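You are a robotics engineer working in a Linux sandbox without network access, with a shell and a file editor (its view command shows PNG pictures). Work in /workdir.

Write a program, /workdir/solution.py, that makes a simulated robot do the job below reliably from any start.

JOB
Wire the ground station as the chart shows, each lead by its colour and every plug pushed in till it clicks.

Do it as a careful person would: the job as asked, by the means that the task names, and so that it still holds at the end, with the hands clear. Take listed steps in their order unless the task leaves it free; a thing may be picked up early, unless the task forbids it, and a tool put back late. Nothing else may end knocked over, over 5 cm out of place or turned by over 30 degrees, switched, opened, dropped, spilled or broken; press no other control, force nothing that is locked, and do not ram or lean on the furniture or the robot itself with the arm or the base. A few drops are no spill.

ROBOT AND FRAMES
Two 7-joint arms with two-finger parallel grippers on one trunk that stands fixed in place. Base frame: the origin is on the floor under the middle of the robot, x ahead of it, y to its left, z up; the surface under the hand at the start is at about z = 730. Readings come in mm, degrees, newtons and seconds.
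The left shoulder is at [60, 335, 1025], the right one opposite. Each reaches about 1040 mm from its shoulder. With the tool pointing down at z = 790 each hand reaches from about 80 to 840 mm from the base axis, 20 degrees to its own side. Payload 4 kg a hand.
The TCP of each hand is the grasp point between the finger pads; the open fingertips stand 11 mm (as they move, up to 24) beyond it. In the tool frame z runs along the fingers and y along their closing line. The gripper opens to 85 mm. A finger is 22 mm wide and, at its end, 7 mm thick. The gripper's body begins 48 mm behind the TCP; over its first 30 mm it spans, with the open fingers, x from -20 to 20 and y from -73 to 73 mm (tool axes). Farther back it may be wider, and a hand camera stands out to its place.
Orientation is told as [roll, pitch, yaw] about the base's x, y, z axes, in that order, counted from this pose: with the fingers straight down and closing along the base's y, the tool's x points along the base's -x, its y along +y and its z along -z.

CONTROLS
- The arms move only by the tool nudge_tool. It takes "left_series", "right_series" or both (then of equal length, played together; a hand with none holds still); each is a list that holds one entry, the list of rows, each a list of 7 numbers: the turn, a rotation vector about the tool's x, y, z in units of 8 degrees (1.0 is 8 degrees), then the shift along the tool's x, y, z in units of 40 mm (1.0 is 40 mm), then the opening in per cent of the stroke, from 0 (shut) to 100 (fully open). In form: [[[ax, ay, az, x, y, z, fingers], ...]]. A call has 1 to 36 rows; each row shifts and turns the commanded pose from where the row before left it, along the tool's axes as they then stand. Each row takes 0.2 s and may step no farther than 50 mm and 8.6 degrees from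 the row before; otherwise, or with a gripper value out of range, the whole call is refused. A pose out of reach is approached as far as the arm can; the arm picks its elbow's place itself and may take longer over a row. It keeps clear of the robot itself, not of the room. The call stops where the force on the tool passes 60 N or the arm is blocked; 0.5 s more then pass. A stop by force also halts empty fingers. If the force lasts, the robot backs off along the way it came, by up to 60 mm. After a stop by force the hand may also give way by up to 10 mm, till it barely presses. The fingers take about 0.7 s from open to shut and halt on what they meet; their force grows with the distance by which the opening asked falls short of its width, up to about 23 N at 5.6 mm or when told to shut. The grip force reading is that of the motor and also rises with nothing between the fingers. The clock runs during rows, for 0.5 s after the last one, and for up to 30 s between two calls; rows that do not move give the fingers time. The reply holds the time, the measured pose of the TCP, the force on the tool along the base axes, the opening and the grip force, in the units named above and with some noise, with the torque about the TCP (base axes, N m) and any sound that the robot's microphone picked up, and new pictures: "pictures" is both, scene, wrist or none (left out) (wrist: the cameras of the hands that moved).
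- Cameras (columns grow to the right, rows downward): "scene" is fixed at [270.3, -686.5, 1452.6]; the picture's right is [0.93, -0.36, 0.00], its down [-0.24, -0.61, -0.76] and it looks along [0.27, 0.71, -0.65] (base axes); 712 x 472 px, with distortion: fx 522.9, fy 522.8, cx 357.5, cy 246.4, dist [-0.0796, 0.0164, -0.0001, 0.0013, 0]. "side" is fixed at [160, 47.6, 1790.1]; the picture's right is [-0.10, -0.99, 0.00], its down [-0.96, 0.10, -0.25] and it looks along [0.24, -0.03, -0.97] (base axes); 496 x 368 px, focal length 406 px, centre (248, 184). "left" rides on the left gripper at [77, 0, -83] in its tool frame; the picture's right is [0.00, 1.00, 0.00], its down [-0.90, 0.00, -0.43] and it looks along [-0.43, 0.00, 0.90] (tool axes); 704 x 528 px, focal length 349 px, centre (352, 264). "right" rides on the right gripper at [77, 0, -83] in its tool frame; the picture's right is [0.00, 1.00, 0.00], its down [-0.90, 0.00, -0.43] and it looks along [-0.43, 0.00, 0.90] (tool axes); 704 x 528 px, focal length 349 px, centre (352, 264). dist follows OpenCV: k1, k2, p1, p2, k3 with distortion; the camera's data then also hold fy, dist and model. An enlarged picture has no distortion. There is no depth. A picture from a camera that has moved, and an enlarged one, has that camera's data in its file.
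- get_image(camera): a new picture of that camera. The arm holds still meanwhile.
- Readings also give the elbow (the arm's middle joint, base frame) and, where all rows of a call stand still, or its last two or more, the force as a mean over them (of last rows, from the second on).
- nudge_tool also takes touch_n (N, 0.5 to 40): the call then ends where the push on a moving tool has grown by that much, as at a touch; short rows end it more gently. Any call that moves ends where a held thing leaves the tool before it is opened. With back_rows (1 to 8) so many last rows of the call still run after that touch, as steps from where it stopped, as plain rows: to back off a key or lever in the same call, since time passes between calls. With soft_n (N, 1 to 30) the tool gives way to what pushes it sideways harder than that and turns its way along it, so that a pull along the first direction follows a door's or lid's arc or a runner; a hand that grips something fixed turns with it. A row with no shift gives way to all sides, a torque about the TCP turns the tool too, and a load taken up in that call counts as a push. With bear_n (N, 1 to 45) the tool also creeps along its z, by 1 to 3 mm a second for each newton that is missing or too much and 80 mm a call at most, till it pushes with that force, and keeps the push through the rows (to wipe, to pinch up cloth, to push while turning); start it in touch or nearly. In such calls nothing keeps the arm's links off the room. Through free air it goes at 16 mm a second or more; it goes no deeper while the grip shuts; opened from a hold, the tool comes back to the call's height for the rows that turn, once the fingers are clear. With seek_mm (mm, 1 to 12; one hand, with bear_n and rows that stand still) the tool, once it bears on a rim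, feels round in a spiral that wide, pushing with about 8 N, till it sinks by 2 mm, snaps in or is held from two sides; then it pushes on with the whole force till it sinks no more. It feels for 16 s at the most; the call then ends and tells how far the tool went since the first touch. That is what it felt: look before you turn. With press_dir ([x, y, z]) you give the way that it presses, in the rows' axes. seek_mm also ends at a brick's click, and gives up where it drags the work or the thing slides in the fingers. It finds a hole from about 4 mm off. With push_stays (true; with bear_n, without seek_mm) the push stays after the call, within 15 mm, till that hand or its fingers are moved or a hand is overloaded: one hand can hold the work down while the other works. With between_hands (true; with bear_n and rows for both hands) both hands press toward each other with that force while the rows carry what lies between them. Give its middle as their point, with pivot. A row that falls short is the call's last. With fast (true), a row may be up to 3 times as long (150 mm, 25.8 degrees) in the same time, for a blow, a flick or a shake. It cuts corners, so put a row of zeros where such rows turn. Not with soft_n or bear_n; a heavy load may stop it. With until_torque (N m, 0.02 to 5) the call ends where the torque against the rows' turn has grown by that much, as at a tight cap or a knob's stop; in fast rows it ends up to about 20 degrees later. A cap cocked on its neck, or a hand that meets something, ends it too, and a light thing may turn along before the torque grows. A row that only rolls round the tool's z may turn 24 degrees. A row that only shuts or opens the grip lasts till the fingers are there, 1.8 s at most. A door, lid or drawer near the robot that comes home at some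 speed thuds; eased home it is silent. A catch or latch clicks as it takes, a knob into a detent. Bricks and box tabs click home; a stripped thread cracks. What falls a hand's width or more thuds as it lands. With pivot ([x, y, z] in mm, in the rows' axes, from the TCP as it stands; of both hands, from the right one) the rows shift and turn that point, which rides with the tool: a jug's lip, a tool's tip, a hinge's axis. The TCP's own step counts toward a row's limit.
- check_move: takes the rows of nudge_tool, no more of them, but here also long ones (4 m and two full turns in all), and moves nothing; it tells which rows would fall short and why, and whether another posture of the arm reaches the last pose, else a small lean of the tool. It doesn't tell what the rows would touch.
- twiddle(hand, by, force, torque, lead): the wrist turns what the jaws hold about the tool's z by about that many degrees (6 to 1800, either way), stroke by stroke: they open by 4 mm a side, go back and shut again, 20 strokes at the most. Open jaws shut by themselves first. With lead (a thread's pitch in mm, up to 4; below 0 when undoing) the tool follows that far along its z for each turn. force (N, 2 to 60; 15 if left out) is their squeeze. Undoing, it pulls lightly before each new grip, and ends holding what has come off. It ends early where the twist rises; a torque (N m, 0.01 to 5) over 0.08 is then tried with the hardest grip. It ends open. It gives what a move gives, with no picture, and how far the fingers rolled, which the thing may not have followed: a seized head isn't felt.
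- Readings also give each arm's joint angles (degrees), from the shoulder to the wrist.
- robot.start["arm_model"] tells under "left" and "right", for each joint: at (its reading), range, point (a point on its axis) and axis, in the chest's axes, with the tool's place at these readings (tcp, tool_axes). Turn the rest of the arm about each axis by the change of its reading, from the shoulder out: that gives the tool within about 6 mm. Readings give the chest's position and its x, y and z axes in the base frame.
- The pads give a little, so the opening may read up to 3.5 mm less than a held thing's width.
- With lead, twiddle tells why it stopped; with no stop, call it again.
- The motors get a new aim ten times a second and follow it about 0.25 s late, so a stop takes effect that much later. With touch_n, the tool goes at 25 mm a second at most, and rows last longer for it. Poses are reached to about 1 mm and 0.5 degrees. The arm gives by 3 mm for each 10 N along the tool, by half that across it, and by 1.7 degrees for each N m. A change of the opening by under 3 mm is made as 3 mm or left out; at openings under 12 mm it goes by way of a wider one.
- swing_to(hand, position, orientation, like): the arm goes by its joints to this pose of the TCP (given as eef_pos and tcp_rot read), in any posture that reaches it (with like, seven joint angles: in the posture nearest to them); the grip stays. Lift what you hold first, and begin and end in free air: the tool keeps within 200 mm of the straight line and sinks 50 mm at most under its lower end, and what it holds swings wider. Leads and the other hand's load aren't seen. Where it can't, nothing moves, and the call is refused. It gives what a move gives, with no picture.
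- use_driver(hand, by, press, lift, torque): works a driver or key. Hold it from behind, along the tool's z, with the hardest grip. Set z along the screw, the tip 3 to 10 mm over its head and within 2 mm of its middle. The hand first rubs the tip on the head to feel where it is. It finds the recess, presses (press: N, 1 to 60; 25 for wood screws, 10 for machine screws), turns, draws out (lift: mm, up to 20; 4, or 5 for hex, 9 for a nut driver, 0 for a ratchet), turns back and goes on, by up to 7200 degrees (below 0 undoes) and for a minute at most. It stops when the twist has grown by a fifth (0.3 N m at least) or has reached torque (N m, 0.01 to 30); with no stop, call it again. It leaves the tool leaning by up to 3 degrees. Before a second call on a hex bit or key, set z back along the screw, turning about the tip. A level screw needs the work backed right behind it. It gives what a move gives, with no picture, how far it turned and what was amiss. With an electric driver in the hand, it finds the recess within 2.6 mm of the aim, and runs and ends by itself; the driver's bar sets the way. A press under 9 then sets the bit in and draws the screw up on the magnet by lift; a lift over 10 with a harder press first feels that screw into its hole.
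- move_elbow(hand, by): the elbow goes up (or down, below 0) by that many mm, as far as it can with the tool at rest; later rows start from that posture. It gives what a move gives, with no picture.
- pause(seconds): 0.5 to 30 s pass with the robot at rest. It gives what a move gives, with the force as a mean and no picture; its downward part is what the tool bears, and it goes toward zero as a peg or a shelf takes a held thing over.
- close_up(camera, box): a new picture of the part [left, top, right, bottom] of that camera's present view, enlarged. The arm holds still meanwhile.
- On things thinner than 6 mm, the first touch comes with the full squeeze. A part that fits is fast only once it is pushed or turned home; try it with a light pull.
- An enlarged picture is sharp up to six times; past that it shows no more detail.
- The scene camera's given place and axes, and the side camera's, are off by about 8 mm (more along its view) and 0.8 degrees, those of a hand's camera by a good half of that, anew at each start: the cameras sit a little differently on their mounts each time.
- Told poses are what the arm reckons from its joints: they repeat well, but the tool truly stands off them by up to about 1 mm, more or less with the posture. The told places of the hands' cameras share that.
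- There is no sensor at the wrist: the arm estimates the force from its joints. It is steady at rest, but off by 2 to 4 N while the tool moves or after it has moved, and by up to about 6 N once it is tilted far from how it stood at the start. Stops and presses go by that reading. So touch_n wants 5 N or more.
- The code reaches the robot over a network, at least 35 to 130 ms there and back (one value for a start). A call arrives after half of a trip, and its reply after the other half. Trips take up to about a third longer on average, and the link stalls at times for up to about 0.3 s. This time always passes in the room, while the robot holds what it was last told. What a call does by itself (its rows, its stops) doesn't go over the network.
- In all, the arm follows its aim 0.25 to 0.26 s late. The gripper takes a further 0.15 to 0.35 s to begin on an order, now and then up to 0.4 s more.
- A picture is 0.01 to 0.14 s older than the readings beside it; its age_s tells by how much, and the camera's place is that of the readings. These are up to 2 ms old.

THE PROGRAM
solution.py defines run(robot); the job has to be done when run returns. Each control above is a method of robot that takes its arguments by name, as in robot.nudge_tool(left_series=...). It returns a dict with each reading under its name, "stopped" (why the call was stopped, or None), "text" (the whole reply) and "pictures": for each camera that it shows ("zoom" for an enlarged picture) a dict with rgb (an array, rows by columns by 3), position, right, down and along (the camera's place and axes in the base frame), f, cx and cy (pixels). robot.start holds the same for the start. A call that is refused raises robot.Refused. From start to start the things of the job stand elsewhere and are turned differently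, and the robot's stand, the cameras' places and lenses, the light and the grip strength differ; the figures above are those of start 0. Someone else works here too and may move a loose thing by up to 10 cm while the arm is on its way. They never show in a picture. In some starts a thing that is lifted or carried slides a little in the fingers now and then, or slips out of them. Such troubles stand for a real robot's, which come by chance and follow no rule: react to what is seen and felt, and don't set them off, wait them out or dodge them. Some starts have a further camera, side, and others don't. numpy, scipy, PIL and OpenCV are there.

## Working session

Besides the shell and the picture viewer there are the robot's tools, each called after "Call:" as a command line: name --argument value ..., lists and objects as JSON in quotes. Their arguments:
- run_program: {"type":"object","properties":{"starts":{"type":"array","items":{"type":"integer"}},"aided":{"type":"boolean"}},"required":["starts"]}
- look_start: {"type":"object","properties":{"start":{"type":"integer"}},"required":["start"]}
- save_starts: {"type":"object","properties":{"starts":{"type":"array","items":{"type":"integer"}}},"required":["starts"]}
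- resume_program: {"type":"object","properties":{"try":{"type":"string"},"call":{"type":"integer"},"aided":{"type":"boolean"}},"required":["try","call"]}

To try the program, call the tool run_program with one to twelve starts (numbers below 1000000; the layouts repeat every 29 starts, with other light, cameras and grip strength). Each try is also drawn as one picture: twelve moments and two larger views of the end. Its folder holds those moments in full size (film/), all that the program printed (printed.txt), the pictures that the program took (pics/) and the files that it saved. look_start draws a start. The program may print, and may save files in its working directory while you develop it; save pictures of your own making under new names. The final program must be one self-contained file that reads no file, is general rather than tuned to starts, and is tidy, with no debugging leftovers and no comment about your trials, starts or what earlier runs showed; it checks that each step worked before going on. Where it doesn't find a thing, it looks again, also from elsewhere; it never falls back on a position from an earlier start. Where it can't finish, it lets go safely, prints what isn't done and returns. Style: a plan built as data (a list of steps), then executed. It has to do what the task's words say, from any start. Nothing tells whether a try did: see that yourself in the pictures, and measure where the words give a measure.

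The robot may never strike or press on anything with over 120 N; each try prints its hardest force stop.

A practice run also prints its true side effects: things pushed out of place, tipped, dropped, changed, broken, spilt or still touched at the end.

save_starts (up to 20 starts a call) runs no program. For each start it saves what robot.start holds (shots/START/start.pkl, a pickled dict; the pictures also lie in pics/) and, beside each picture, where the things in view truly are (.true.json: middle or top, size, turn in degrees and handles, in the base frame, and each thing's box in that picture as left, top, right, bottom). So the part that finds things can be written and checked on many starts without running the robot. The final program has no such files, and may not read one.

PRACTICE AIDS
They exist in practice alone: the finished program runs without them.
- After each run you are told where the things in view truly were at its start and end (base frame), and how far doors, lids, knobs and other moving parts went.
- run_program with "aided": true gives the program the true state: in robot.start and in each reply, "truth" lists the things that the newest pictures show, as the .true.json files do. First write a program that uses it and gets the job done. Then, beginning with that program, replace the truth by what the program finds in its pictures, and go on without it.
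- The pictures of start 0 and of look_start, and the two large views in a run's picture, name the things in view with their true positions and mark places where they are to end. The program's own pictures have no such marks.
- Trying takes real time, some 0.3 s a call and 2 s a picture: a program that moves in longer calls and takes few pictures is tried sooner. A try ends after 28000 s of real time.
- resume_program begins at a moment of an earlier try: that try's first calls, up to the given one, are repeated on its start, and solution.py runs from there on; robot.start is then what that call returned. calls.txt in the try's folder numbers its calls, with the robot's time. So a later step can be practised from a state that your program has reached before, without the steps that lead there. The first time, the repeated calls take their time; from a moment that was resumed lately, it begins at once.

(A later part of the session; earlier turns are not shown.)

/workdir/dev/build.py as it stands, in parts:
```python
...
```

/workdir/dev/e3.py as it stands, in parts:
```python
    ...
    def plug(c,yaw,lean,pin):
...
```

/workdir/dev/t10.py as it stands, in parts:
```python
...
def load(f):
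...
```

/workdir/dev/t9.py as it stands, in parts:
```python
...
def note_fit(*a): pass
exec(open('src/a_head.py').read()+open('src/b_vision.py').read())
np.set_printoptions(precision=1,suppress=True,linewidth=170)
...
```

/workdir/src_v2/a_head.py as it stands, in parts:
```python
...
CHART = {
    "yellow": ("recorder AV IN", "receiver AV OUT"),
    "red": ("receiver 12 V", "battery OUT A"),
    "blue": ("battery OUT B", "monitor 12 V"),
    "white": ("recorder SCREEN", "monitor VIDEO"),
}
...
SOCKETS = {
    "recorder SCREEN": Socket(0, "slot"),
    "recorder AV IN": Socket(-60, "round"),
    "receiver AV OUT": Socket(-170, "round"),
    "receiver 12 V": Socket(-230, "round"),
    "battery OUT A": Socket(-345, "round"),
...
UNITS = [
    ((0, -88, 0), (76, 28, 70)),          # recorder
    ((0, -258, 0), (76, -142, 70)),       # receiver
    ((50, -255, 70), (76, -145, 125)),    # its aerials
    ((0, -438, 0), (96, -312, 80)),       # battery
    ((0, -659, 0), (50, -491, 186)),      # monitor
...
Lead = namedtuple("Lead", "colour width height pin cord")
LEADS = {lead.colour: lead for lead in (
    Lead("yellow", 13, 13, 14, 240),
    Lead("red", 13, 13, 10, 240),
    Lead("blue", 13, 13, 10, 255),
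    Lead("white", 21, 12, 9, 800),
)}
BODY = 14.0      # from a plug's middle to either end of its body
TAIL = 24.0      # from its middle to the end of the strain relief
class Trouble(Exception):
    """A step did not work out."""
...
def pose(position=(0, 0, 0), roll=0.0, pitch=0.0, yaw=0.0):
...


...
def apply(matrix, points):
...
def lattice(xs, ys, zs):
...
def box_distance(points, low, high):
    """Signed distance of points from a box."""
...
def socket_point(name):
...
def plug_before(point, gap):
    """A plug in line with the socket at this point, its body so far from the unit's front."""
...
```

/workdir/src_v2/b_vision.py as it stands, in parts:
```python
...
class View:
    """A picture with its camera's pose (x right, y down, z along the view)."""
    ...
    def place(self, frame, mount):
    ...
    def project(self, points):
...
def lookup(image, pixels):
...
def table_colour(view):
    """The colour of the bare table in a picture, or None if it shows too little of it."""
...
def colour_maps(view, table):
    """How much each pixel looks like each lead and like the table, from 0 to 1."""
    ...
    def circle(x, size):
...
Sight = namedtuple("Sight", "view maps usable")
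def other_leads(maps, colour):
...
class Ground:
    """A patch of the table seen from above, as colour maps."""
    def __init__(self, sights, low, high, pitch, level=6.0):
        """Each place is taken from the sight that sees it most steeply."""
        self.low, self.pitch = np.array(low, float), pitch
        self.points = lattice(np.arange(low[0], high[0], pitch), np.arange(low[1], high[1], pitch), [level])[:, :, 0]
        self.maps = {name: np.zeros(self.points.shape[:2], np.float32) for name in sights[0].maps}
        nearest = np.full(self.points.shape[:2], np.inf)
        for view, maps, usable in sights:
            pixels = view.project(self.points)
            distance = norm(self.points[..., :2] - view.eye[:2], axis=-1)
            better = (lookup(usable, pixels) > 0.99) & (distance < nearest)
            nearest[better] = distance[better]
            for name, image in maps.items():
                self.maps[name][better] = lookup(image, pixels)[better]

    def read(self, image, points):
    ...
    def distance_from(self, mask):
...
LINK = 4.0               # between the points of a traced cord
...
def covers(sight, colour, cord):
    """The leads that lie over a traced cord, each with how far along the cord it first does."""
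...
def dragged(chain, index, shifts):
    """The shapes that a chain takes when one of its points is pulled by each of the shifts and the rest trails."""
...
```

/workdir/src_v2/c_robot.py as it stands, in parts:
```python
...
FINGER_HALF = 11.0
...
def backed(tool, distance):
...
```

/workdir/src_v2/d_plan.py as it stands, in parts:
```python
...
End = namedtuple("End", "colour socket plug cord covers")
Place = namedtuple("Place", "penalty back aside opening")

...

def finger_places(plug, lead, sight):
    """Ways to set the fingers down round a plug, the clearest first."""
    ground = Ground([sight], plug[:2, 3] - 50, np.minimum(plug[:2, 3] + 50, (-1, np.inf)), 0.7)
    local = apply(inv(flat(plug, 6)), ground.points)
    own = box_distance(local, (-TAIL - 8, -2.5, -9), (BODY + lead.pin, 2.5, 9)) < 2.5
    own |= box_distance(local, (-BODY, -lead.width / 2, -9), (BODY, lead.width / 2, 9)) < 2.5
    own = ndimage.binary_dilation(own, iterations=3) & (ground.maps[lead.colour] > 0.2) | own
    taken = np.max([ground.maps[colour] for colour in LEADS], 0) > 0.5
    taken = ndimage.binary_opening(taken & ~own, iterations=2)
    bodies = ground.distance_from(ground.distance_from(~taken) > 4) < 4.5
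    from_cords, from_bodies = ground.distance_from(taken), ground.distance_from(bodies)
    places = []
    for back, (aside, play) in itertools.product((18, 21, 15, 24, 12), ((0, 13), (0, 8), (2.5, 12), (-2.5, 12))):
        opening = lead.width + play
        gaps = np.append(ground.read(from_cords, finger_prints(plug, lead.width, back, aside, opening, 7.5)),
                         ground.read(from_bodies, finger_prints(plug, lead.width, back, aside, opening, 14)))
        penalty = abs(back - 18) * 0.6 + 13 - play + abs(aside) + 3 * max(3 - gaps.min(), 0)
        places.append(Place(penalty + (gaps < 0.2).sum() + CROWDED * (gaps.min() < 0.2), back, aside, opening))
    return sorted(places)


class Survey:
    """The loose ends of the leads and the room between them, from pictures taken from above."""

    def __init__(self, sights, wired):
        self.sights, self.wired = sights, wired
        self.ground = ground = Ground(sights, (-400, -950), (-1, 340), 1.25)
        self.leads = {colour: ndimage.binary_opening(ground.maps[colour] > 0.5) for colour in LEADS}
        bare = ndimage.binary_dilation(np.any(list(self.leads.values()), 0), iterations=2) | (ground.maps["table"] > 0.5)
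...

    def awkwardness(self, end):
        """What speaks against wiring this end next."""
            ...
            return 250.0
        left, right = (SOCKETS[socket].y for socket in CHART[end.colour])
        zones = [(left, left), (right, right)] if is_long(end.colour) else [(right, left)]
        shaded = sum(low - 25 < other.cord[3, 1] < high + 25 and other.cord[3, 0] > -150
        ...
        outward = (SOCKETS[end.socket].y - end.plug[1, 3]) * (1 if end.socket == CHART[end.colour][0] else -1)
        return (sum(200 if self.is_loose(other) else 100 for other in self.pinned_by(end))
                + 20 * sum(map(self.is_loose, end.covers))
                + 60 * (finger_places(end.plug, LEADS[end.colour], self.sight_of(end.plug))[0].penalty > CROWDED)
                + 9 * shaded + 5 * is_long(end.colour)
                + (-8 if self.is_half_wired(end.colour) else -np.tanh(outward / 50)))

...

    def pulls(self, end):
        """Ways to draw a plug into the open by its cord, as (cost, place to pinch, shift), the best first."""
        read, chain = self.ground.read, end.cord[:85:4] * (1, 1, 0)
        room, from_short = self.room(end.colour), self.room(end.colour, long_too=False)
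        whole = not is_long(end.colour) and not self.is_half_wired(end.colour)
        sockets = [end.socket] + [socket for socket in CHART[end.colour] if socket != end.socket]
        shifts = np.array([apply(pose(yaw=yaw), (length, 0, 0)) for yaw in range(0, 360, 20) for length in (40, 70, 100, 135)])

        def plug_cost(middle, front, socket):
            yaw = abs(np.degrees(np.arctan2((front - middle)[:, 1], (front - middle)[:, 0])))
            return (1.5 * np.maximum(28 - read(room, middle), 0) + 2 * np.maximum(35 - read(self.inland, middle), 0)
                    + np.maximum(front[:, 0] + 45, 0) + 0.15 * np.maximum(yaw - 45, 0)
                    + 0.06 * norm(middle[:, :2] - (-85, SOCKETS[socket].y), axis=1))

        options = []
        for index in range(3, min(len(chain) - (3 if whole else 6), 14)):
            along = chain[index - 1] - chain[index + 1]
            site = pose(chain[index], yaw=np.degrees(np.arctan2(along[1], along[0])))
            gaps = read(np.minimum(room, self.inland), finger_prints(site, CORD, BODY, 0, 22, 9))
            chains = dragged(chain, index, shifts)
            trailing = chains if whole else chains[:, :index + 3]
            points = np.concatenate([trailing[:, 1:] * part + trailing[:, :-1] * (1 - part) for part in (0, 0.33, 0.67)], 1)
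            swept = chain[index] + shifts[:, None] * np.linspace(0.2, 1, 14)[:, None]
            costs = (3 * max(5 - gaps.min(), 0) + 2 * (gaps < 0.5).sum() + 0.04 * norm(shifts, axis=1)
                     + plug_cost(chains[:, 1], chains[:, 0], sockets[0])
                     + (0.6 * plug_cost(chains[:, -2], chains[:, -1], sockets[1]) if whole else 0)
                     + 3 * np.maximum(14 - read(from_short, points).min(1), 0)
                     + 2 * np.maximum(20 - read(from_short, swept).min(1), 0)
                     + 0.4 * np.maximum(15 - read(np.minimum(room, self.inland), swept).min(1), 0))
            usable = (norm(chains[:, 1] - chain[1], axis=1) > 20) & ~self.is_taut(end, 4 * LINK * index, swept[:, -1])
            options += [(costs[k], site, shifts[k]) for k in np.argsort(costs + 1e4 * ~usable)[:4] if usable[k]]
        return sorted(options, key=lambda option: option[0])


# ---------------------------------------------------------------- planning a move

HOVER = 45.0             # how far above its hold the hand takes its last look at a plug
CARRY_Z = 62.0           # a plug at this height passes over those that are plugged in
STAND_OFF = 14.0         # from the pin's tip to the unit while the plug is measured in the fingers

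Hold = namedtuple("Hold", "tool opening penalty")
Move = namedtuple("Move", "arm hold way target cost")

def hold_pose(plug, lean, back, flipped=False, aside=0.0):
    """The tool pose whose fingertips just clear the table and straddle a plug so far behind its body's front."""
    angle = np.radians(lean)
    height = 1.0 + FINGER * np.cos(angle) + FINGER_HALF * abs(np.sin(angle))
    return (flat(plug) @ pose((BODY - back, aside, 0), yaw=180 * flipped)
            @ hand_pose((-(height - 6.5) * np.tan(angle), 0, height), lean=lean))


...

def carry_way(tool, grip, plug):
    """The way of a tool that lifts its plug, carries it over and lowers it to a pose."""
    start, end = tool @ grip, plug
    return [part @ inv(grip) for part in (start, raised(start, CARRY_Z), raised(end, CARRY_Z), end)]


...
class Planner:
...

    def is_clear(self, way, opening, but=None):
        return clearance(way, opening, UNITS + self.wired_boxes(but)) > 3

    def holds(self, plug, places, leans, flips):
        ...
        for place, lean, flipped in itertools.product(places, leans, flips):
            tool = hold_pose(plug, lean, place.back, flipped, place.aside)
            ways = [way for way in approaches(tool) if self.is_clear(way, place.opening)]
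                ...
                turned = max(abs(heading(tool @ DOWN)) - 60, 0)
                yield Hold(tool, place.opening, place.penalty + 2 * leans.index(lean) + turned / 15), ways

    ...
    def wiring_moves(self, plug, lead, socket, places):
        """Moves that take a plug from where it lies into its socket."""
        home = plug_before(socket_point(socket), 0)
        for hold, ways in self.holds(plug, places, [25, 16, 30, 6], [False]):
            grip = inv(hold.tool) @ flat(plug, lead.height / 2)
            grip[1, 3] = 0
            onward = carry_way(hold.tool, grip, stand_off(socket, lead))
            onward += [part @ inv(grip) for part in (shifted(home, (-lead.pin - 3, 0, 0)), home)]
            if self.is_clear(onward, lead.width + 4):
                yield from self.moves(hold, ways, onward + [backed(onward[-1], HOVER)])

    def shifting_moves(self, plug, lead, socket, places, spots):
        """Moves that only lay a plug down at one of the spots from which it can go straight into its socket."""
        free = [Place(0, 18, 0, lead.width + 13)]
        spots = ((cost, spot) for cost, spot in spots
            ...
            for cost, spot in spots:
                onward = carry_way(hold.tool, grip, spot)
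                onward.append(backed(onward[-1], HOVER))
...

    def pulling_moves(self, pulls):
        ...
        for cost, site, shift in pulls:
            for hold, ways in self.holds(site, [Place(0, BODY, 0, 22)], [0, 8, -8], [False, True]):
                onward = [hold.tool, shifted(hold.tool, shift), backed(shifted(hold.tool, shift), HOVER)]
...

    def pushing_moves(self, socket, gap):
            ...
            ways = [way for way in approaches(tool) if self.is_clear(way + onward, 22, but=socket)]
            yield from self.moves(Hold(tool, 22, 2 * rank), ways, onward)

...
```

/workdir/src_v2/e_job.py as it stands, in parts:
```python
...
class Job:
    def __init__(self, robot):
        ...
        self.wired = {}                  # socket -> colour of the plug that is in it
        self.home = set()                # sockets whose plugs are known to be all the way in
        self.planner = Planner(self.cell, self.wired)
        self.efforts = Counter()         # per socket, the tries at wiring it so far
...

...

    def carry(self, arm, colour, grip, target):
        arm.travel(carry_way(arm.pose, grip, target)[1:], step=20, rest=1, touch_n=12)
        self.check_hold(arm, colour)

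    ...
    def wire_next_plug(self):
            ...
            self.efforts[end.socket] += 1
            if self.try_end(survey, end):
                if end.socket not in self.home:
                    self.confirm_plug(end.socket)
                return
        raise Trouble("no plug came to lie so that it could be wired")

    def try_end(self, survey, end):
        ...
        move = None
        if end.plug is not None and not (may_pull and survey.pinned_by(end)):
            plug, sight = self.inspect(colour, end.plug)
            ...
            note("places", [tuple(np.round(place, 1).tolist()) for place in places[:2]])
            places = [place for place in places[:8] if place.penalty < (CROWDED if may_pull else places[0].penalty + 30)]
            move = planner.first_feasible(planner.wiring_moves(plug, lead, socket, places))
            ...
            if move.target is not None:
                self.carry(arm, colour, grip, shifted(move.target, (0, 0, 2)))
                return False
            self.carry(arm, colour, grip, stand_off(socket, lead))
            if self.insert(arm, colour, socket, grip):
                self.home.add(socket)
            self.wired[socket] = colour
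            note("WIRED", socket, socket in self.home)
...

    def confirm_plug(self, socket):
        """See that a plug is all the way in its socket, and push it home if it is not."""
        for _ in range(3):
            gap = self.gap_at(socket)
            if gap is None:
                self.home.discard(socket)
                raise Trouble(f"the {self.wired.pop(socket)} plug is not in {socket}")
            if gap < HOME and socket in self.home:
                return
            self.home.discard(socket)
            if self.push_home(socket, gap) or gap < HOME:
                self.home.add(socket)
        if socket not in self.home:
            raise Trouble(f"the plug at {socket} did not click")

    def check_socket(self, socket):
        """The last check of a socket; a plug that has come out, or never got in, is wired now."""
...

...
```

```bash
cd /workdir && python3 - <<'EOF'
import re
def sub(path, old, new, count=1):
    s=open(path).read()
    assert s.count(old)>=1, (path, old)
    open(path,'w').write(s.replace(old,new,count))

# seams
sub('src/b_vision.py','''        """Each place is taken from the sight that sees it most steeply."""
        self.low, self.pitch = np.array(low, float), pitch
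        self.points = lattice(np.arange(low[0], high[0], pitch), np.arange(low[1], high[1], pitch), [level])[:, :, 0]
        self.maps = {name: np.zeros(self.points.shape[:2], np.float32) for name in sights[0].maps}
        nearest = np.full(self.points.shape[:2], np.inf)
        for view, maps, usable in sights:
            pixels = view.project(self.points)
            distance = norm(self.points[..., :2] - view.eye[:2], axis=-1)
            better = (lookup(usable, pixels) > 0.99) & (distance < nearest)
            nearest[better] = distance[better]
            for name, image in maps.items():
                self.maps[name][better] = lookup(image, pixels)[better]
''','''        """Each place is taken from the sights that see it most steeply."""
        self.low, self.pitch = np.array(low, float), pitch
        self.points = lattice(np.arange(low[0], high[0], pitch), np.arange(low[1], high[1], pitch), [level])[:, :, 0]
        pixels = [sight.view.project(self.points) for sight in sights]
        distances = np.array([np.where(lookup(sight.usable, shown) > 0.99,
                                       norm(self.points[..., :2] - sight.view.eye[:2], axis=-1), np.inf)
                              for sight, shown in zip(sights, pixels)])
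        chosen = distances < distances.min(0) + 20
        self.maps = {name: np.max([lookup(sight.maps[name], shown) * where
                                   for sight, shown, where in zip(sights, pixels, chosen)], 0) for name in sights[0].maps}
''')

# overhang
sub('src/d_plan.py','Place = namedtuple("Place", "penalty back aside opening")','Place = namedtuple("Place", "penalty back aside opening retreat")')
sub('src/d_plan.py','''    """Ways to set the fingers down round a plug, the clearest first."""
''','''    """Ways to set the fingers down round a plug, the clearest first.

    Where a cord crosses the plug's front, they tell how far to draw the plug back before it is lifted.
    """
''')
sub('src/d_plan.py','''    places = []
    for back, (aside''','''    front = (local[..., 0] > 0) & (local[..., 0] < BODY + lead.pin + 4) & (abs(local[..., 1]) < lead.width / 2 + 1)
    crossing = local[..., 0][front & (taken | (other_leads(ground.maps, lead.colour) > 0.6) & (local[..., 0] < BODY - 2))]
    retreat = BODY + lead.pin + 10 - np.percentile(crossing, 10) if len(crossing) > 12 else 0.0
    places = []
    for back, (aside''')
sub('src/d_plan.py','back, aside, opening))\n    return sorted(places)','back, aside, opening, retreat))\n    return sorted(places)')
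sub('src/d_plan.py','Hold = namedtuple("Hold", "tool opening penalty")','Hold = namedtuple("Hold", "tool opening penalty retreat")')
sub('src/d_plan.py','''def carry_way(tool, grip, plug):
    """The way of a tool that lifts its plug, carries it over and lowers it to a pose."""
    start, end = tool @ grip, plug
    return [part @ inv(grip) for part in (start, raised(start, CARRY_Z), raised(end, CARRY_Z), end)]
''','''def carry_way(tool, grip, retreat, target):
    """The way of a tool that draws its plug back, lifts it, carries it over and lowers it to a pose."""
    start = tool @ grip @ pose((-retreat, 0, 1))
    return [part @ inv(grip) for part in (start, raised(start, CARRY_Z), raised(target, CARRY_Z), target)]
''')
sub('src/d_plan.py','''    def is_clear(self, way, opening, but=None):
        return clearance(way, opening, UNITS + self.wired_boxes(but)) > 3
''','''    def is_clear(self, way, opening, but=None):
        return clearance(way, opening, UNITS + self.wired_boxes(but)) > 3
''')
sub('src/d_plan.py','''                yield Hold(tool, place.opening, place.penalty + 2 * leans.index(lean) + turned / 15), ways''',
'''                yield Hold(tool, place.opening, place.penalty + 2 * leans.index(lean) + turned / 15, place.retreat), ways''')
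sub('src/d_plan.py','[25, 16, 30, 6], [False]','[25, 16, 30, 35, 6], [False]')
sub('src/d_plan.py','''            onward = carry_way(hold.tool, grip, stand_off(socket, lead))''','''            onward = carry_way(hold.tool, grip, hold.retreat, stand_off(socket, lead))''')
sub('src/d_plan.py','''                yield from self.moves(hold, ways, onward + [backed(onward[-1], HOVER)])
''','''                tightness = 2 * max(7 - clearance(onward[-1:], lead.width, UNITS), 0)
                yield from self.moves(hold, ways, onward + [backed(onward[-1], HOVER)], cost=tightness)
''')
sub('src/d_plan.py','free = [Place(0, 18, 0, lead.width + 13)]','free = [Place(0, 18, 0, lead.width + 13, 0)]')
sub('src/d_plan.py','onward = carry_way(hold.tool, grip, spot)','onward = carry_way(hold.tool, grip, hold.retreat, spot)')
sub('src/d_plan.py','[Place(0, BODY, 0, 22)]','[Place(0, BODY, 0, 22, 0)]')
sub('src/d_plan.py','Hold(tool, 22, 2 * rank)','Hold(tool, 22, 2 * rank, 0)')
sub('src/e_job.py','''    def carry(self, arm, colour, grip, target):
        arm.travel(carry_way(arm.pose, grip, target)[1:], step=20, rest=1, touch_n=12)
''','''    def carry(self, move, colour, grip, target):
        arm = move.arm
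        arm.travel(carry_way(arm.pose, grip, move.hold.retreat, target), step=20, rest=1, touch_n=12)
''')
sub('src/e_job.py','self.carry(arm, colour, grip, shifted','self.carry(move, colour, grip, shifted')
sub('src/e_job.py','self.carry(arm, colour, grip, stand_off','self.carry(move, colour, grip, stand_off')

# pins
sub('src/d_plan.py','''    def awkwardness(self, end):''','''    def is_trapped(self, end):
        """Whether this end has to be drawn out from under another lead before its plug can be taken up."""
        return any(end.covers[other] < 45 or not self.is_loose(other) for other in self.pinned_by(end))

    def awkwardness(self, end):''')
sub('src/d_plan.py','''sum(200 if self.is_loose(other) else 100 for other in self.pinned_by(end))''',
'''sum(200 - 0.1 * end.covers[other] if self.is_loose(other) else 100 for other in self.pinned_by(end))''')
sub('src/e_job.py','may_pull and survey.pinned_by(end)','may_pull and survey.is_trapped(end)')

s=open('src/d_plan.py').read()
a=s.index('    def pulls(self, end):'); b=s.index('# ---------------------------------------------------------------- planning a move')
s=s[:a]+'''    def pulls(self, end):
        """Ways to draw a plug into the open by its cord, as (cost, place to pinch, shift), the best first.

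        A cord is neither limp nor rigid, so a pull is judged by what it would do to both kinds.
        """
        read, chain = self.ground.read, end.cord[:85:4] * (1, 1, 0)
        room, from_short = self.room(end.colour), self.room(end.colour, long_too=False)
        whole = not is_long(end.colour) and not self.is_half_wired(end.colour)
        other_socket = next(socket for socket in CHART[end.colour] if socket != end.socket)
        shifts = np.array([apply(pose(yaw=yaw), (length, 0, 0))
                           for yaw in range(0, 360, 20) for length in (45, 75, 110, 150)])
        margins = np.minimum(read(self.inland, chain) - 3, 25)

        def plug_cost(middle, front, socket):
            yaw = abs(np.degrees(np.arctan2((front - middle)[:, 1], (front - middle)[:, 0])))
            return (1.5 * np.maximum(32 - read(room, middle), 0) + 2 * np.maximum(35 - read(self.inland, middle), 0)
                    + np.maximum(front[:, 0] + 45, 0) + 0.15 * np.maximum(yaw - 45, 0)
                    + 0.06 * norm(middle[:, :2] - (-85, SOCKETS[socket].y), axis=1))

        def outcome_cost(chains, index):
            moving = chains if whole else chains[:, :index + 3]
            points = np.concatenate([moving[:, 1:] * part + moving[:, :-1] * (1 - part) for part in (0, 0.33, 0.67)], 1)
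            return (plug_cost(chains[:, 1], chains[:, 0], end.socket)
                    + (0.6 * plug_cost(chains[:, -2], chains[:, -1], other_socket) if whole else 0)
                    + 4 * np.maximum(16 - read(from_short, points).min(1), 0)
                    + 4 * np.maximum(margins[:moving.shape[1]] - read(self.inland, moving), 0).max(1))

        options = []
        for index in range(3, min(len(chain) - (3 if whole else 6), 14)):
            along = chain[index - 1] - chain[index + 1]
            site = pose(chain[index], yaw=np.degrees(np.arctan2(along[1], along[0])))
            gaps = read(np.minimum(room, self.inland), finger_prints(site, CORD, BODY, 0, 22, 9))
            limp, rigid = dragged(chain, index, shifts), chain + shifts[:, None]
            swept = chain[index] + shifts[:, None] * np.linspace(0.2, 1, 14)[:, None]
            costs = (3 * max(5 - gaps.min(), 0) + 2 * (gaps < 0.5).sum() + 1.5 * index + 0.03 * norm(shifts, axis=1)
                     + (outcome_cost(limp, index) + outcome_cost(rigid, index)) / 2
                     + 2 * np.maximum(20 - read(from_short, swept).min(1), 0)
                     + 0.4 * np.maximum(15 - read(room, swept).min(1), 0))
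            usable = ((norm(limp[:, 1] - chain[1], axis=1) > 25) & (read(self.inland, swept).min(1) > margins[index] - 5)
                      & ~self.is_taut(end, 4 * LINK * index, swept[:, -1]))
            options += [(costs[k], site, shifts[k]) for k in np.argsort(costs + 1e4 * ~usable)[:4] if usable[k]]
        return sorted(options, key=lambda option: option[0])


'''+s[b:]
open('src/d_plan.py','w').write(s)

# baseline gaps
sub('src/e_job.py','''        self.home = set()                # sockets whose plugs are known to be all the way in
''','''        self.home = {}                   # socket whose plug has clicked -> the gap that was seen just after
''')
sub('src/e_job.py','''            if self.try_end(survey, end):
                if end.socket not in self.home:
                    self.confirm_plug(end.socket)
                return
''','''            if self.try_end(survey, end):
                self.confirm_plug(end.socket)
                return
''')
sub('src/e_job.py','''                self.home.add(socket)
            self.wired[socket] = colour''','''                self.home[socket] = None
            self.wired[socket] = colour''')
s=open('src/e_job.py').read()
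a=s.index('    def confirm_plug'); b=s.index('    def check_socket')
s=s[:a]+'''    def confirm_plug(self, socket):
        """See that a plug stands where it stood when it had clicked, and push it home if it does not."""
        for pushes in range(4):
            gap = self.gap_at(socket)
            clicked, seated = socket in self.home, self.home.pop(socket, None)
            if gap is None:
                raise Trouble(f"the {self.wired.pop(socket)} plug is not in {socket}")
            if clicked and gap < HOME and (seated is None or abs(gap - seated) < 0.7):
                self.home[socket] = gap if seated is None else seated
                return
            if pushes < 3 and (self.push_home(socket, gap) or gap < HOME):
                self.home[socket] = None
        raise Trouble(f"the plug at {socket} did not click")

'''+s[b:]
open('src/e_job.py','w').write(s)
EOF
python3 dev/build.py && ls runs/009_start25 && cat > dev/t11.py <<'EOF'
import sys,pickle,time
def note(*a): pass
def note_fit(*a): pass
exec(''.join(open(f'src/{n}.py').read() for n in ('a_head','b_vision','c_robot','d_plan')))
np.set_printoptions(precision=1,suppress=True,linewidth=170)
def mk(d):
    v=View.__new__(View); v.pose=d['pose']; v.eye=v.pose[:3,3]; v.focal=d['focal']; v.centre=d['centre']; v.side=d['side']; v.rgb=cv2.imdecode(d['rgb'],1)
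    return v
def surveys(run):
    for S in pickle.load(open(run+'/surveys.pkl','rb')):
        sights=[]
        for d in S['views']:
            v=mk(d); sights.append(Sight(v,colour_maps(v,table_colour(v)),cv2.imdecode(d['usable'],0).astype(np.float32)))
        yield S['calls'],Survey(sights,S['wired'])
def gim(g):
    m=g.maps
    im=m['table'][...,None]*np.array([70,60,40])+m['yellow'][...,None]*np.array([255,255,0])+m['red'][...,None]*np.array([255,0,0])+m['blue'][...,None]*np.array([0,90,255])+m['white'][...,None]*255
    return np.ascontiguousarray(im.clip(0,255).astype(np.uint8))
def px(g,p): return tuple(np.round((np.asarray(p)[:2]-g.low)/g.pitch).astype(int).tolist()[::-1])
if __name__=='__main__':
    ims=[]
    for run,calls in [a.split(':') for a in sys.argv[1:]]:
        for c,s in surveys('runs/'+run):
            costs=[s.awkwardness(e) for e in s.ends]; e=s.ends[int(np.argmin(costs))]
            if min(costs)<45 and calls!='all': continue
            im=gim(s.ground); P=s.pulls(e)
            print(run,c,e.socket,[round(x) for x in costs],e.covers,s.is_trapped(e),[round(p[0]) for p in P[:3]])
            for k,(cost,site,sh) in enumerate(P[:2]): cv2.arrowedLine(im,px(s.ground,site[:3,3]),px(s.ground,site[:3,3]+sh),(0,255,255) if k==0 else (0,130,130),2)
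            cv2.circle(im,px(s.ground,e.cord[0]),4,(0,255,0),-1)
            ims.append(im[::-1,::-1][:230,70:930])
    if len(ims)%2: ims.append(ims[0]*0)
    cv2.imwrite('/tmp/m.png',np.vstack([np.hstack(ims[i:i+2]) for i in range(0,len(ims),2)])[...,::-1])
EOF
python3 dev/t11.py 009_start25:x 009_start12:x 009_start8:x 009_start0:x
```

```text
1566 lines
calls.txt
d001_024_ground.jpg
d002_026_inspect_blue.jpg
d003_030_hover_blue.jpg
d004_034_held_blue.jpg
d005_048_ground.jpg
d006_050_inspect_blue.jpg
d007_054_hover_blue.jpg
d008_058_held_blue.jpg
d009_072_ground.jpg
d010_074_inspect_white.jpg
d011_078_hover_white.jpg
d012_082_held_white.jpg
d013_096_ground.jpg
d014_098_inspect_white.jpg
d015_102_hover_white.jpg
d016_106_held_white.jpg
d017_121_ground.jpg
d018_123_inspect_red.jpg
d019_127_hover_red.jpg
d020_131_held_red.jpg
d021_144_ground.jpg
d022_146_inspect_red.jpg
d023_150_hover_red.jpg
d024_154_held_red.jpg
d025_167_ground.jpg
d026_169_ground_pull.jpg
d027_185_ground.jpg
d028_187_ground_pull.jpg
d029_203_ground.jpg
d030_205_inspect_yellow.jpg
d031_209_hover_yellow.jpg
d032_213_held_yellow.jpg
d033_228_ground.jpg
d034_230_inspect_yellow.jpg
d035_234_hover_yellow.jpg
d036_238_held_yellow.jpg
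film
film.png
fits.pkl
log.txt
pics
printed.txt
solution.py
surveys.pkl
009_start12 210 battery OUT B [52] {'white': 45.0} False [45, 45, 46]
009_start12 229 battery OUT B [52] {'white': 47.0} False [37, 38, 39]
009_start12 248 battery OUT B [52] {'white': 46.0} False [41, 42, 43]
009_start12 267 battery OUT B [52] {'white': 46.0} False [42, 42, 43]
009_start8 121 monitor 12 V [198, 271, 213, 196] {'red': 233.0} False [45, 45, 48]
009_start8 139 receiver 12 V [196, 273, 222, 267] {'blue': 228.0} False [24, 30, 38]
009_start8 166 monitor 12 V [198, 272, 212, 196] {'red': 231.0} False [34, 35, 39]
009_start8 184 receiver 12 V [196, 273, 282, 204] {'blue': 229.0} False [39, 46, 49]
009_start8 205 monitor 12 V [259, 272, 222, 204] {'red': 242.0} False [72, 79, 84]
009_start8 223 monitor 12 V [197, 273, 274, 59] {} False []
009_start8 231 monitor 12 V [197, 273, 275, 59] {} False []
009_start8 250 receiver 12 V [196, 272, 284, 204] {'blue': 230.0} False [44, 44, 45]
009_start8 271 monitor 12 V [198, 272, 275, 194] {'red': 250.0} False [39, 41, 44]
009_start8 297 monitor 12 V [264, 275, 193] {'red': 257.0} False [42, 43, 43]
009_start8 320 battery OUT A [265, 276] {'blue': 68.0} False [15, 16, 19]
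```

View /tmp/m.png

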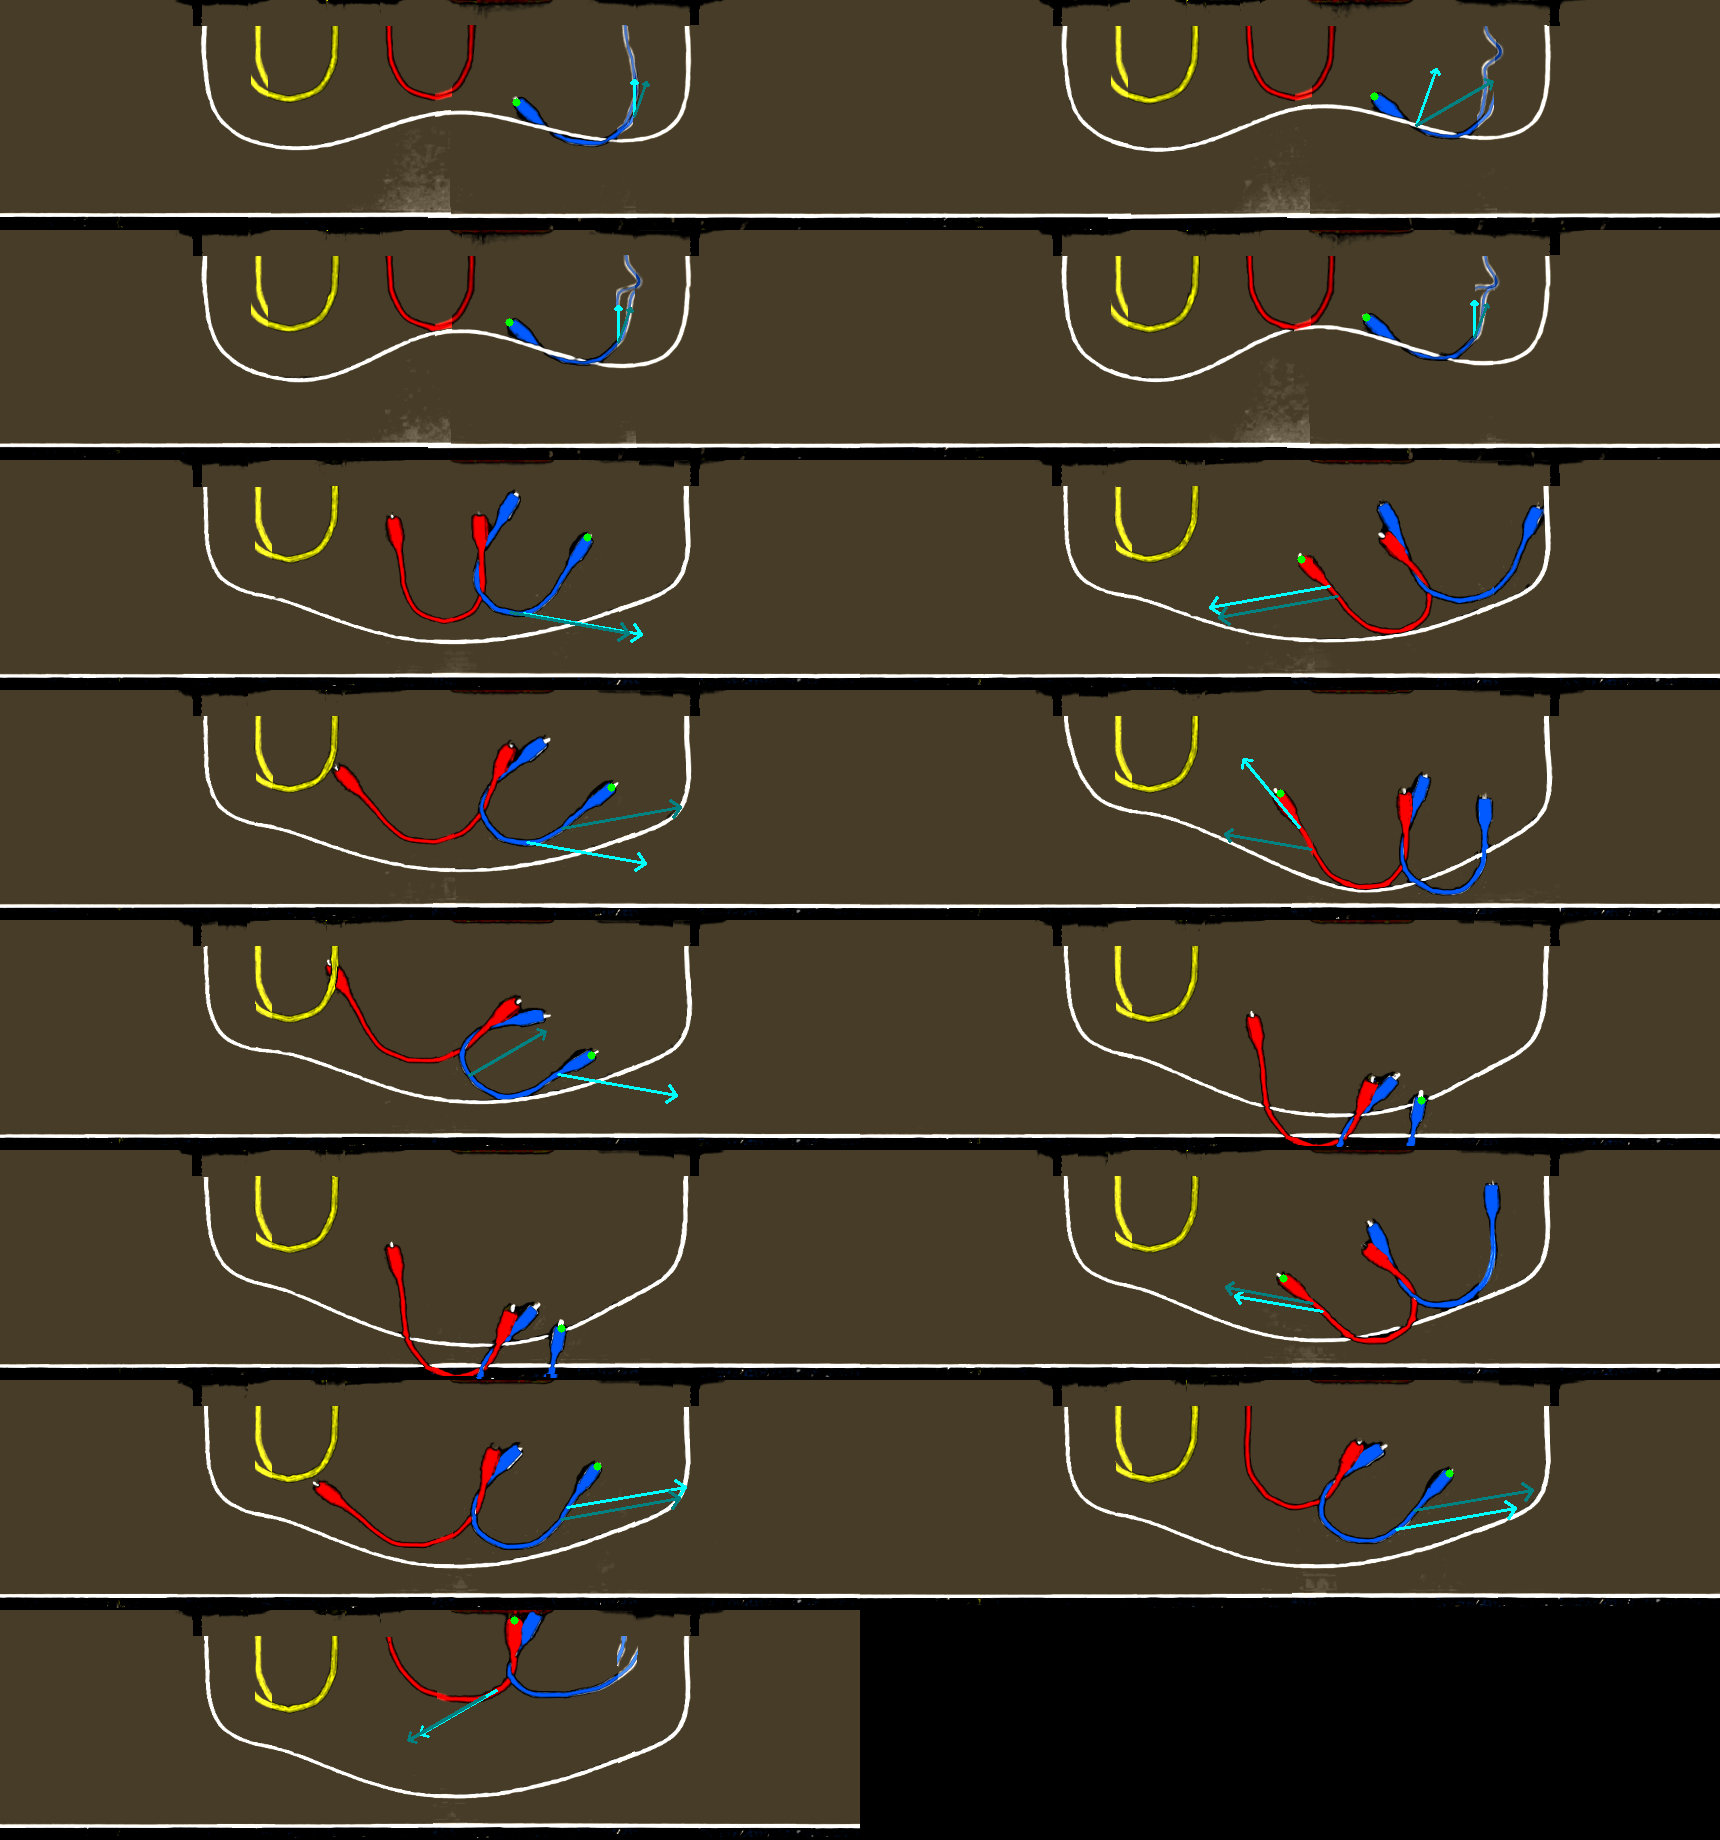

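```bash
cd /workdir && python3 - <<'EOF'
def sub(path, old, new, count=1):
    s=open(path).read()
    assert s.count(old)>=1, (path, old)
    open(path,'w').write(s.replace(old,new,count))
s=open('src/d_plan.py').read()
a=s.index('def finger_places'); b=s.index('class Survey:')
s=s[:a]+'''def finger_places(plug, lead, sight):
    """Ways to set the fingers down round a plug, the clearest first."""
    ground = Ground([sight], plug[:2, 3] - 50, np.minimum(plug[:2, 3] + 50, (-1, np.inf)), 0.7)
    local = apply(inv(flat(plug, 6)), ground.points)
    x, y = local[..., 0], abs(local[..., 1])
    own = box_distance(local, (-TAIL - 8, -2.5, -9), (BODY + lead.pin, 2.5, 9)) < 2.5
    own |= box_distance(local, (-BODY, -lead.width / 2, -9), (BODY, lead.width / 2, 9)) < 2.5
    own = ndimage.binary_dilation(own, iterations=3) & (ground.maps[lead.colour] > 0.2) | own
    taken = ndimage.binary_opening((np.max([ground.maps[colour] for colour in LEADS], 0) > 0.5) & ~own, iterations=2)
    bodies = ground.distance_from(ground.distance_from(~taken) > 4) < 4.5
    from_cords, from_bodies = ground.distance_from(taken), ground.distance_from(bodies)
    on_top = ndimage.binary_opening((other_leads(ground.maps, lead.colour) > 0.6) & (ground.maps[lead.colour] < 0.4))
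    on_top &= (abs(x) < BODY - 1) & (y < lead.width / 2 - 1)
    crossing = x[(x > 0) & (x < BODY + lead.pin + 4) & (y < lead.width / 2 + 1) & (taken | on_top)]
    retreat = BODY + lead.pin + 10 - np.percentile(crossing, 10) if len(crossing) > 12 else 0.0
    places = []
    for back, (aside, play) in itertools.product((18, 21, 15, 24, 12), ((0, 13), (0, 8), (2.5, 12), (-2.5, 12))):
        opening = lead.width + play
        to_cords = ground.read(from_cords, finger_prints(plug, lead.width, back, aside, opening, 7.5))
        to_bodies = ground.read(from_bodies, finger_prints(plug, lead.width, back, aside, opening, 14))
        penalty = abs(back - 18) * 0.6 + 13 - play + abs(aside) + CROWDED * (on_top & (abs(x - BODY + back) < 13)).any()
        for lift, gaps in ((0.0, np.append(to_cords, to_bodies)), (CORD, to_bodies)):
            crowding = 3 * max(3 - gaps.min(), 0) + (gaps < 0.2).sum() + CROWDED * (gaps.min() < 0.2)
            places.append(Place(penalty + crowding + 6 * lift, back, aside, opening, lift, retreat))
    return sorted(places)


'''+s[b:]
open('src/d_plan.py','w').write(s)
sub('src/d_plan.py','Place = namedtuple("Place", "penalty back aside opening retreat")',
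'''
# A place for the fingers: so far behind the front of a plug's body, aside from its middle and lifted over
# cords that lie beside it. The retreat is how far the plug must be drawn back from under a cord at its front.
Place = namedtuple("Place", "penalty back aside opening lift retreat", defaults=(0.0, 0.0))''')
sub('src/d_plan.py','lead.width + 13, 0)]','lead.width + 13)]')
sub('src/d_plan.py','[Place(0, BODY, 0, 22, 0)]','[Place(0, BODY, 0, 22)]')
sub('src/d_plan.py','''def hold_pose(plug, lean, back, flipped=False, aside=0.0):
    """The tool pose whose fingertips just clear the table and straddle a plug so far behind its body's front."""
    angle = np.radians(lean)
    height = 1.0 + FINGER * np.cos(angle) + FINGER_HALF * abs(np.sin(angle))
    return (flat(plug) @ pose((BODY - back, aside, 0), yaw=180 * flipped)''','''def hold_pose(plug, place, lean, flipped):
    """The tool pose whose fingertips just clear the table and straddle a plug at a place."""
    angle = np.radians(lean)
    height = 1.0 + place.lift + FINGER * np.cos(angle) + FINGER_HALF * abs(np.sin(angle))
    return (flat(plug) @ pose((BODY - place.back, place.aside, 0), yaw=180 * flipped)''')
sub('src/d_plan.py','hold_pose(plug, lean, place.back, flipped, place.aside)','hold_pose(plug, place, lean, flipped)')
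sub('src/d_plan.py','''        home = plug_before(socket_point(socket), 0)
        for hold, ways in self.holds(plug, places,''','''        home = plug_before(socket_point(socket), 0)
        for hold, ways in self.holds(plug, [place for place in places if not place.lift][:8],''')
sub('src/d_plan.py','''                + 60 * (finger_places(end.plug, LEADS[end.colour], self.sight_of(end.plug))[0].penalty > CROWDED)
''','''                + (60 if place.penalty > CROWDED else 25 if place.lift else 0)
''')
sub('src/d_plan.py','''        left, right = (SOCKETS[socket].y for socket in CHART[end.colour])
''','''        place = finger_places(end.plug, LEADS[end.colour], self.sight_of(end.plug))[0]
        left, right = (SOCKETS[socket].y for socket in CHART[end.colour])
''')
sub('src/e_job.py','for place in places[:8] if place.penalty','for place in places if place.penalty')
EOF
python3 dev/build.py && python3 dev/t11.py 009_start25:x 009_start12:x 009_start0:x
cat > dev/t12.py <<'EOF'
import sys; sys.argv=sys.argv[:1]+sys.argv[1:]
exec(open('dev/t11.py').read().split("if __name__")[0])
import glob
for run in sorted(glob.glob('runs/009*')):
    for f in pickle.load(open(run+'/fits.pkl','rb')):
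        v=mk(f['views'][0])
        if len(f['views'])==1 and v.eye[2]>250 and f['plug'][2,3]<15:
            lead=Lead(*f['lead']); t=table_colour(v)
            s=Sight(v,colour_maps(v,t),np.ones(v.rgb.shape[:2],np.float32))
            P=finger_places(f['plug'],lead,s)
            if P[0].penalty>0.1 or P[0].retreat: print(run,f['calls'],lead.colour,np.round(P[0],1))
EOF
python3 dev/t12.py
```

```text
1570 lines
runs/009_start0 26 white [ 1.3 18.   0.  34.   0.   0. ]
runs/009_start0 224 yellow [69.  18.   0.  26.   4.  37.9]
runs/009_start0 269 yellow [ 0.  18.   0.  26.   0.  18.5]
runs/009_start12 188 blue [ 1.8 21.   0.  26.   0.  16.4]
runs/009_start12 212 blue [24. 18.  0. 26.  4.  0.]
runs/009_start12 231 blue [24. 18.  0. 26.  4.  0.]
runs/009_start12 250 blue [24. 18.  0. 26.  4.  0.]
runs/009_start12 269 blue [24. 18.  0. 26.  4.  0.]
runs/009_start12 286 blue [ 7.1 12.  -2.5 25.   0.   0. ]
runs/009_start25 123 red [ 0.8 18.   0.  26.   0.   0. ]
runs/009_start25 205 yellow [ 3.6 24.   0.  26.   0.  30.8]
runs/009_start26 219 yellow [24. 18.  0. 26.  4.  0.]
runs/009_start8 225 blue [24. 18.  0. 26.  4.  0.]
runs/009_start8 233 blue [24. 18.  0. 26.  4.  0.]
runs/009_start8 322 red [148.6  24.    0.   26.    4.    0. ]Traceback (most recent call last):
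  File "/workdir/dev/t11.py", line 32, in <module>
    cv2.imwrite('/tmp/m.png',np.vstack([np.hstack(ims[i:i+2]) for i in range(0,len(ims),2)])[...,::-1])
                             ~~~~~~~~~^^^^^^^^^^^^^^^^^^^^^^^^^^^^^^^^^^^^^^^^^^^^^^^^^^^^^^
    return _nx.concatenate(arrs, 0, dtype=dtype, casting=casting)
           ~~~~~~~~~~~~~~~^^^^^^^^^^^^^^^^^^^^^^^^^^^^^^^^^^^^^^^
ValueError: need at least one array to concatenate
```

```bash
cd /workdir && cat > dev/x_weak.py <<'EOF'

_insert, _press = Job.insert, Arm.press
def _weak_insert(self, *a):
    Arm.press = lambda s, force, rows=5: _press(s, 8, rows)
    try:
        return _insert(self, *a)
    finally:
        Arm.press = _press
Job.insert = _weak_insert
EOF
python3 dev/build.py dev/x_weak.py
```

```text
1579 lines
```

Call:
run_program --starts '[11,26]' --aided true

```text
start 11: the program ran to its end; ended at 1046 s after 666 calls; force stops 0; side effects: none; picture: runs/010_start11/film.png
truly, at the start (base frame, mm): yellow lead middle [361.0, 154.0, 733.0]; yellow plug middle [440.0, 202.0, 736.0], turned -90.0 degrees; yellow plug middle [440.0, 107.0, 736.0], turned -90.0 degrees; red lead middle [435.0, -58.0, 733.0]; red plug middle [503.0, 2.0, 736.0], turned -80.0 degrees; red plug middle [520.0, -92.0, 736.0], turned -80.0 degrees; blue lead middle [339.0, -107.0, 733.0]; blue plug middle [422.0, -61.0, 736.0], turned -94.0 degrees; blue plug middle [414.0, -160.0, 736.0], turned -90.0 degrees; white lead middle [318.0, 44.0, 707.0]; white plug middle [477.0, 355.0, 736.0], turned -83.0 degrees; white plug middle [433.0, -273.0, 736.0], turned -98.0 degrees
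truly, at the end (base frame, mm): yellow lead middle [485.0, 186.0, 763.0]; yellow plug middle [563.0, 240.0, 770.0], turned -90.0 degrees; yellow plug middle [563.0, 130.0, 770.0], turned -90.0 degrees; red lead middle [485.0, 14.0, 763.0]; red plug middle [561.0, 70.0, 770.0], turned -91.0 degrees; red plug middle [561.0, -44.0, 770.0], turned -91.0 degrees; blue lead middle [468.0, -156.0, 745.0]; blue plug middle [561.0, -105.0, 770.0], turned -90.0 degrees; blue plug middle [519.0, -244.0, 736.0], turned -116.0 degrees; white lead middle [395.0, 1.0, 736.0]; white plug middle [560.0, 300.0, 770.0], turned -90.0 degrees; white plug middle [520.0, -309.0, 736.0], turned -90.0 degrees
wire_next_plug: the blue plug is not in monitor 12 V
wire_next_plug: the white plug sits badly in the fingers
wire_next_plug: the white plug is not in monitor VIDEO
wire_next_plug: the blue plug is not in monitor 12 V
wire_next_plug: the blue plug is not in monitor 12 V
wire_next_plug: the white plug is not in monitor VIDEO
wire_next_plug: the blue plug is not in monitor 12 V
wire_next_plug: the white plug sits badly in the fingers
wire_next_plug: the blue plug did not enter monitor 12 V
Not done, no plug is home at: monitor 12 V, monitor VIDEO

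start 26: the program ran to its end; ended at 1121 s after 705 calls; force stops 0; side effects: none; picture: runs/010_start26/film.png
truly, at the start (base frame, mm): yellow lead middle [293.0, 264.0, 733.0]; yellow plug middle [372.0, 311.0, 736.0], turned -90.0 degrees; yellow plug middle [372.0, 216.0, 736.0], turned -90.0 degrees; red lead middle [299.0, 19.0, 733.0]; red plug middle [352.0, 92.0, 736.0], turned -68.0 degrees; red plug middle [388.0, 4.0, 736.0], turned -67.0 degrees; blue lead middle [246.0, -118.0, 733.0]; blue plug middle [330.0, -74.0, 736.0], turned -96.0 degrees; blue plug middle [319.0, -179.0, 736.0], turned -96.0 degrees; white lead middle [301.0, 87.0, 737.0]; white plug middle [371.0, 429.0, 736.0], turned -137.0 degrees; white plug middle [366.0, -223.0, 736.0], turned -111.0 degrees; wiring chart middle [748.0, 86.0, 863.0], turned -105.0 degrees
truly, at the end (base frame, mm): yellow lead middle [382.0, 237.0, 759.0]; yellow plug middle [463.0, 290.0, 770.0], turned -90.0 degrees; yellow plug middle [455.0, 180.0, 769.0], turned -91.0 degrees; red lead middle [385.0, 62.0, 764.0]; red plug middle [461.0, 120.0, 770.0], turned -90.0 degrees; red plug middle [461.0, 5.0, 771.0], turned -90.0 degrees; blue lead middle [385.0, -122.0, 761.0]; blue plug middle [461.0, -55.0, 770.0], turned -90.0 degrees; blue plug middle [461.0, -190.0, 770.0], turned -91.0 degrees; white lead middle [289.0, 33.0, 741.0]; white plug middle [460.0, 349.0, 769.0], turned 92.0 degrees; white plug middle [421.0, -261.0, 736.0], turned -88.0 degrees
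wire_next_plug: the blue plug is not in monitor 12 V
wire_next_plug: the left hand did not get where it was sent
wire_next_plug: the white plug is not in monitor VIDEO
wire_next_plug: the white plug is not in monitor VIDEO
wire_next_plug: the plug at receiver AV OUT did not click
wire_next_plug: the white plug is not in monitor VIDEO
wire_next_plug: the white plug is not in monitor VIDEO
wire_next_plug: the white plug is not in monitor VIDEO
wire_next_plug: the white plug is not in monitor VIDEO
wire_next_plug: the white plug is not in monitor VIDEO
wire_next_plug: the white plug sits badly in the fingers
Not done, no plug is home at: receiver AV OUT, monitor VIDEO
```

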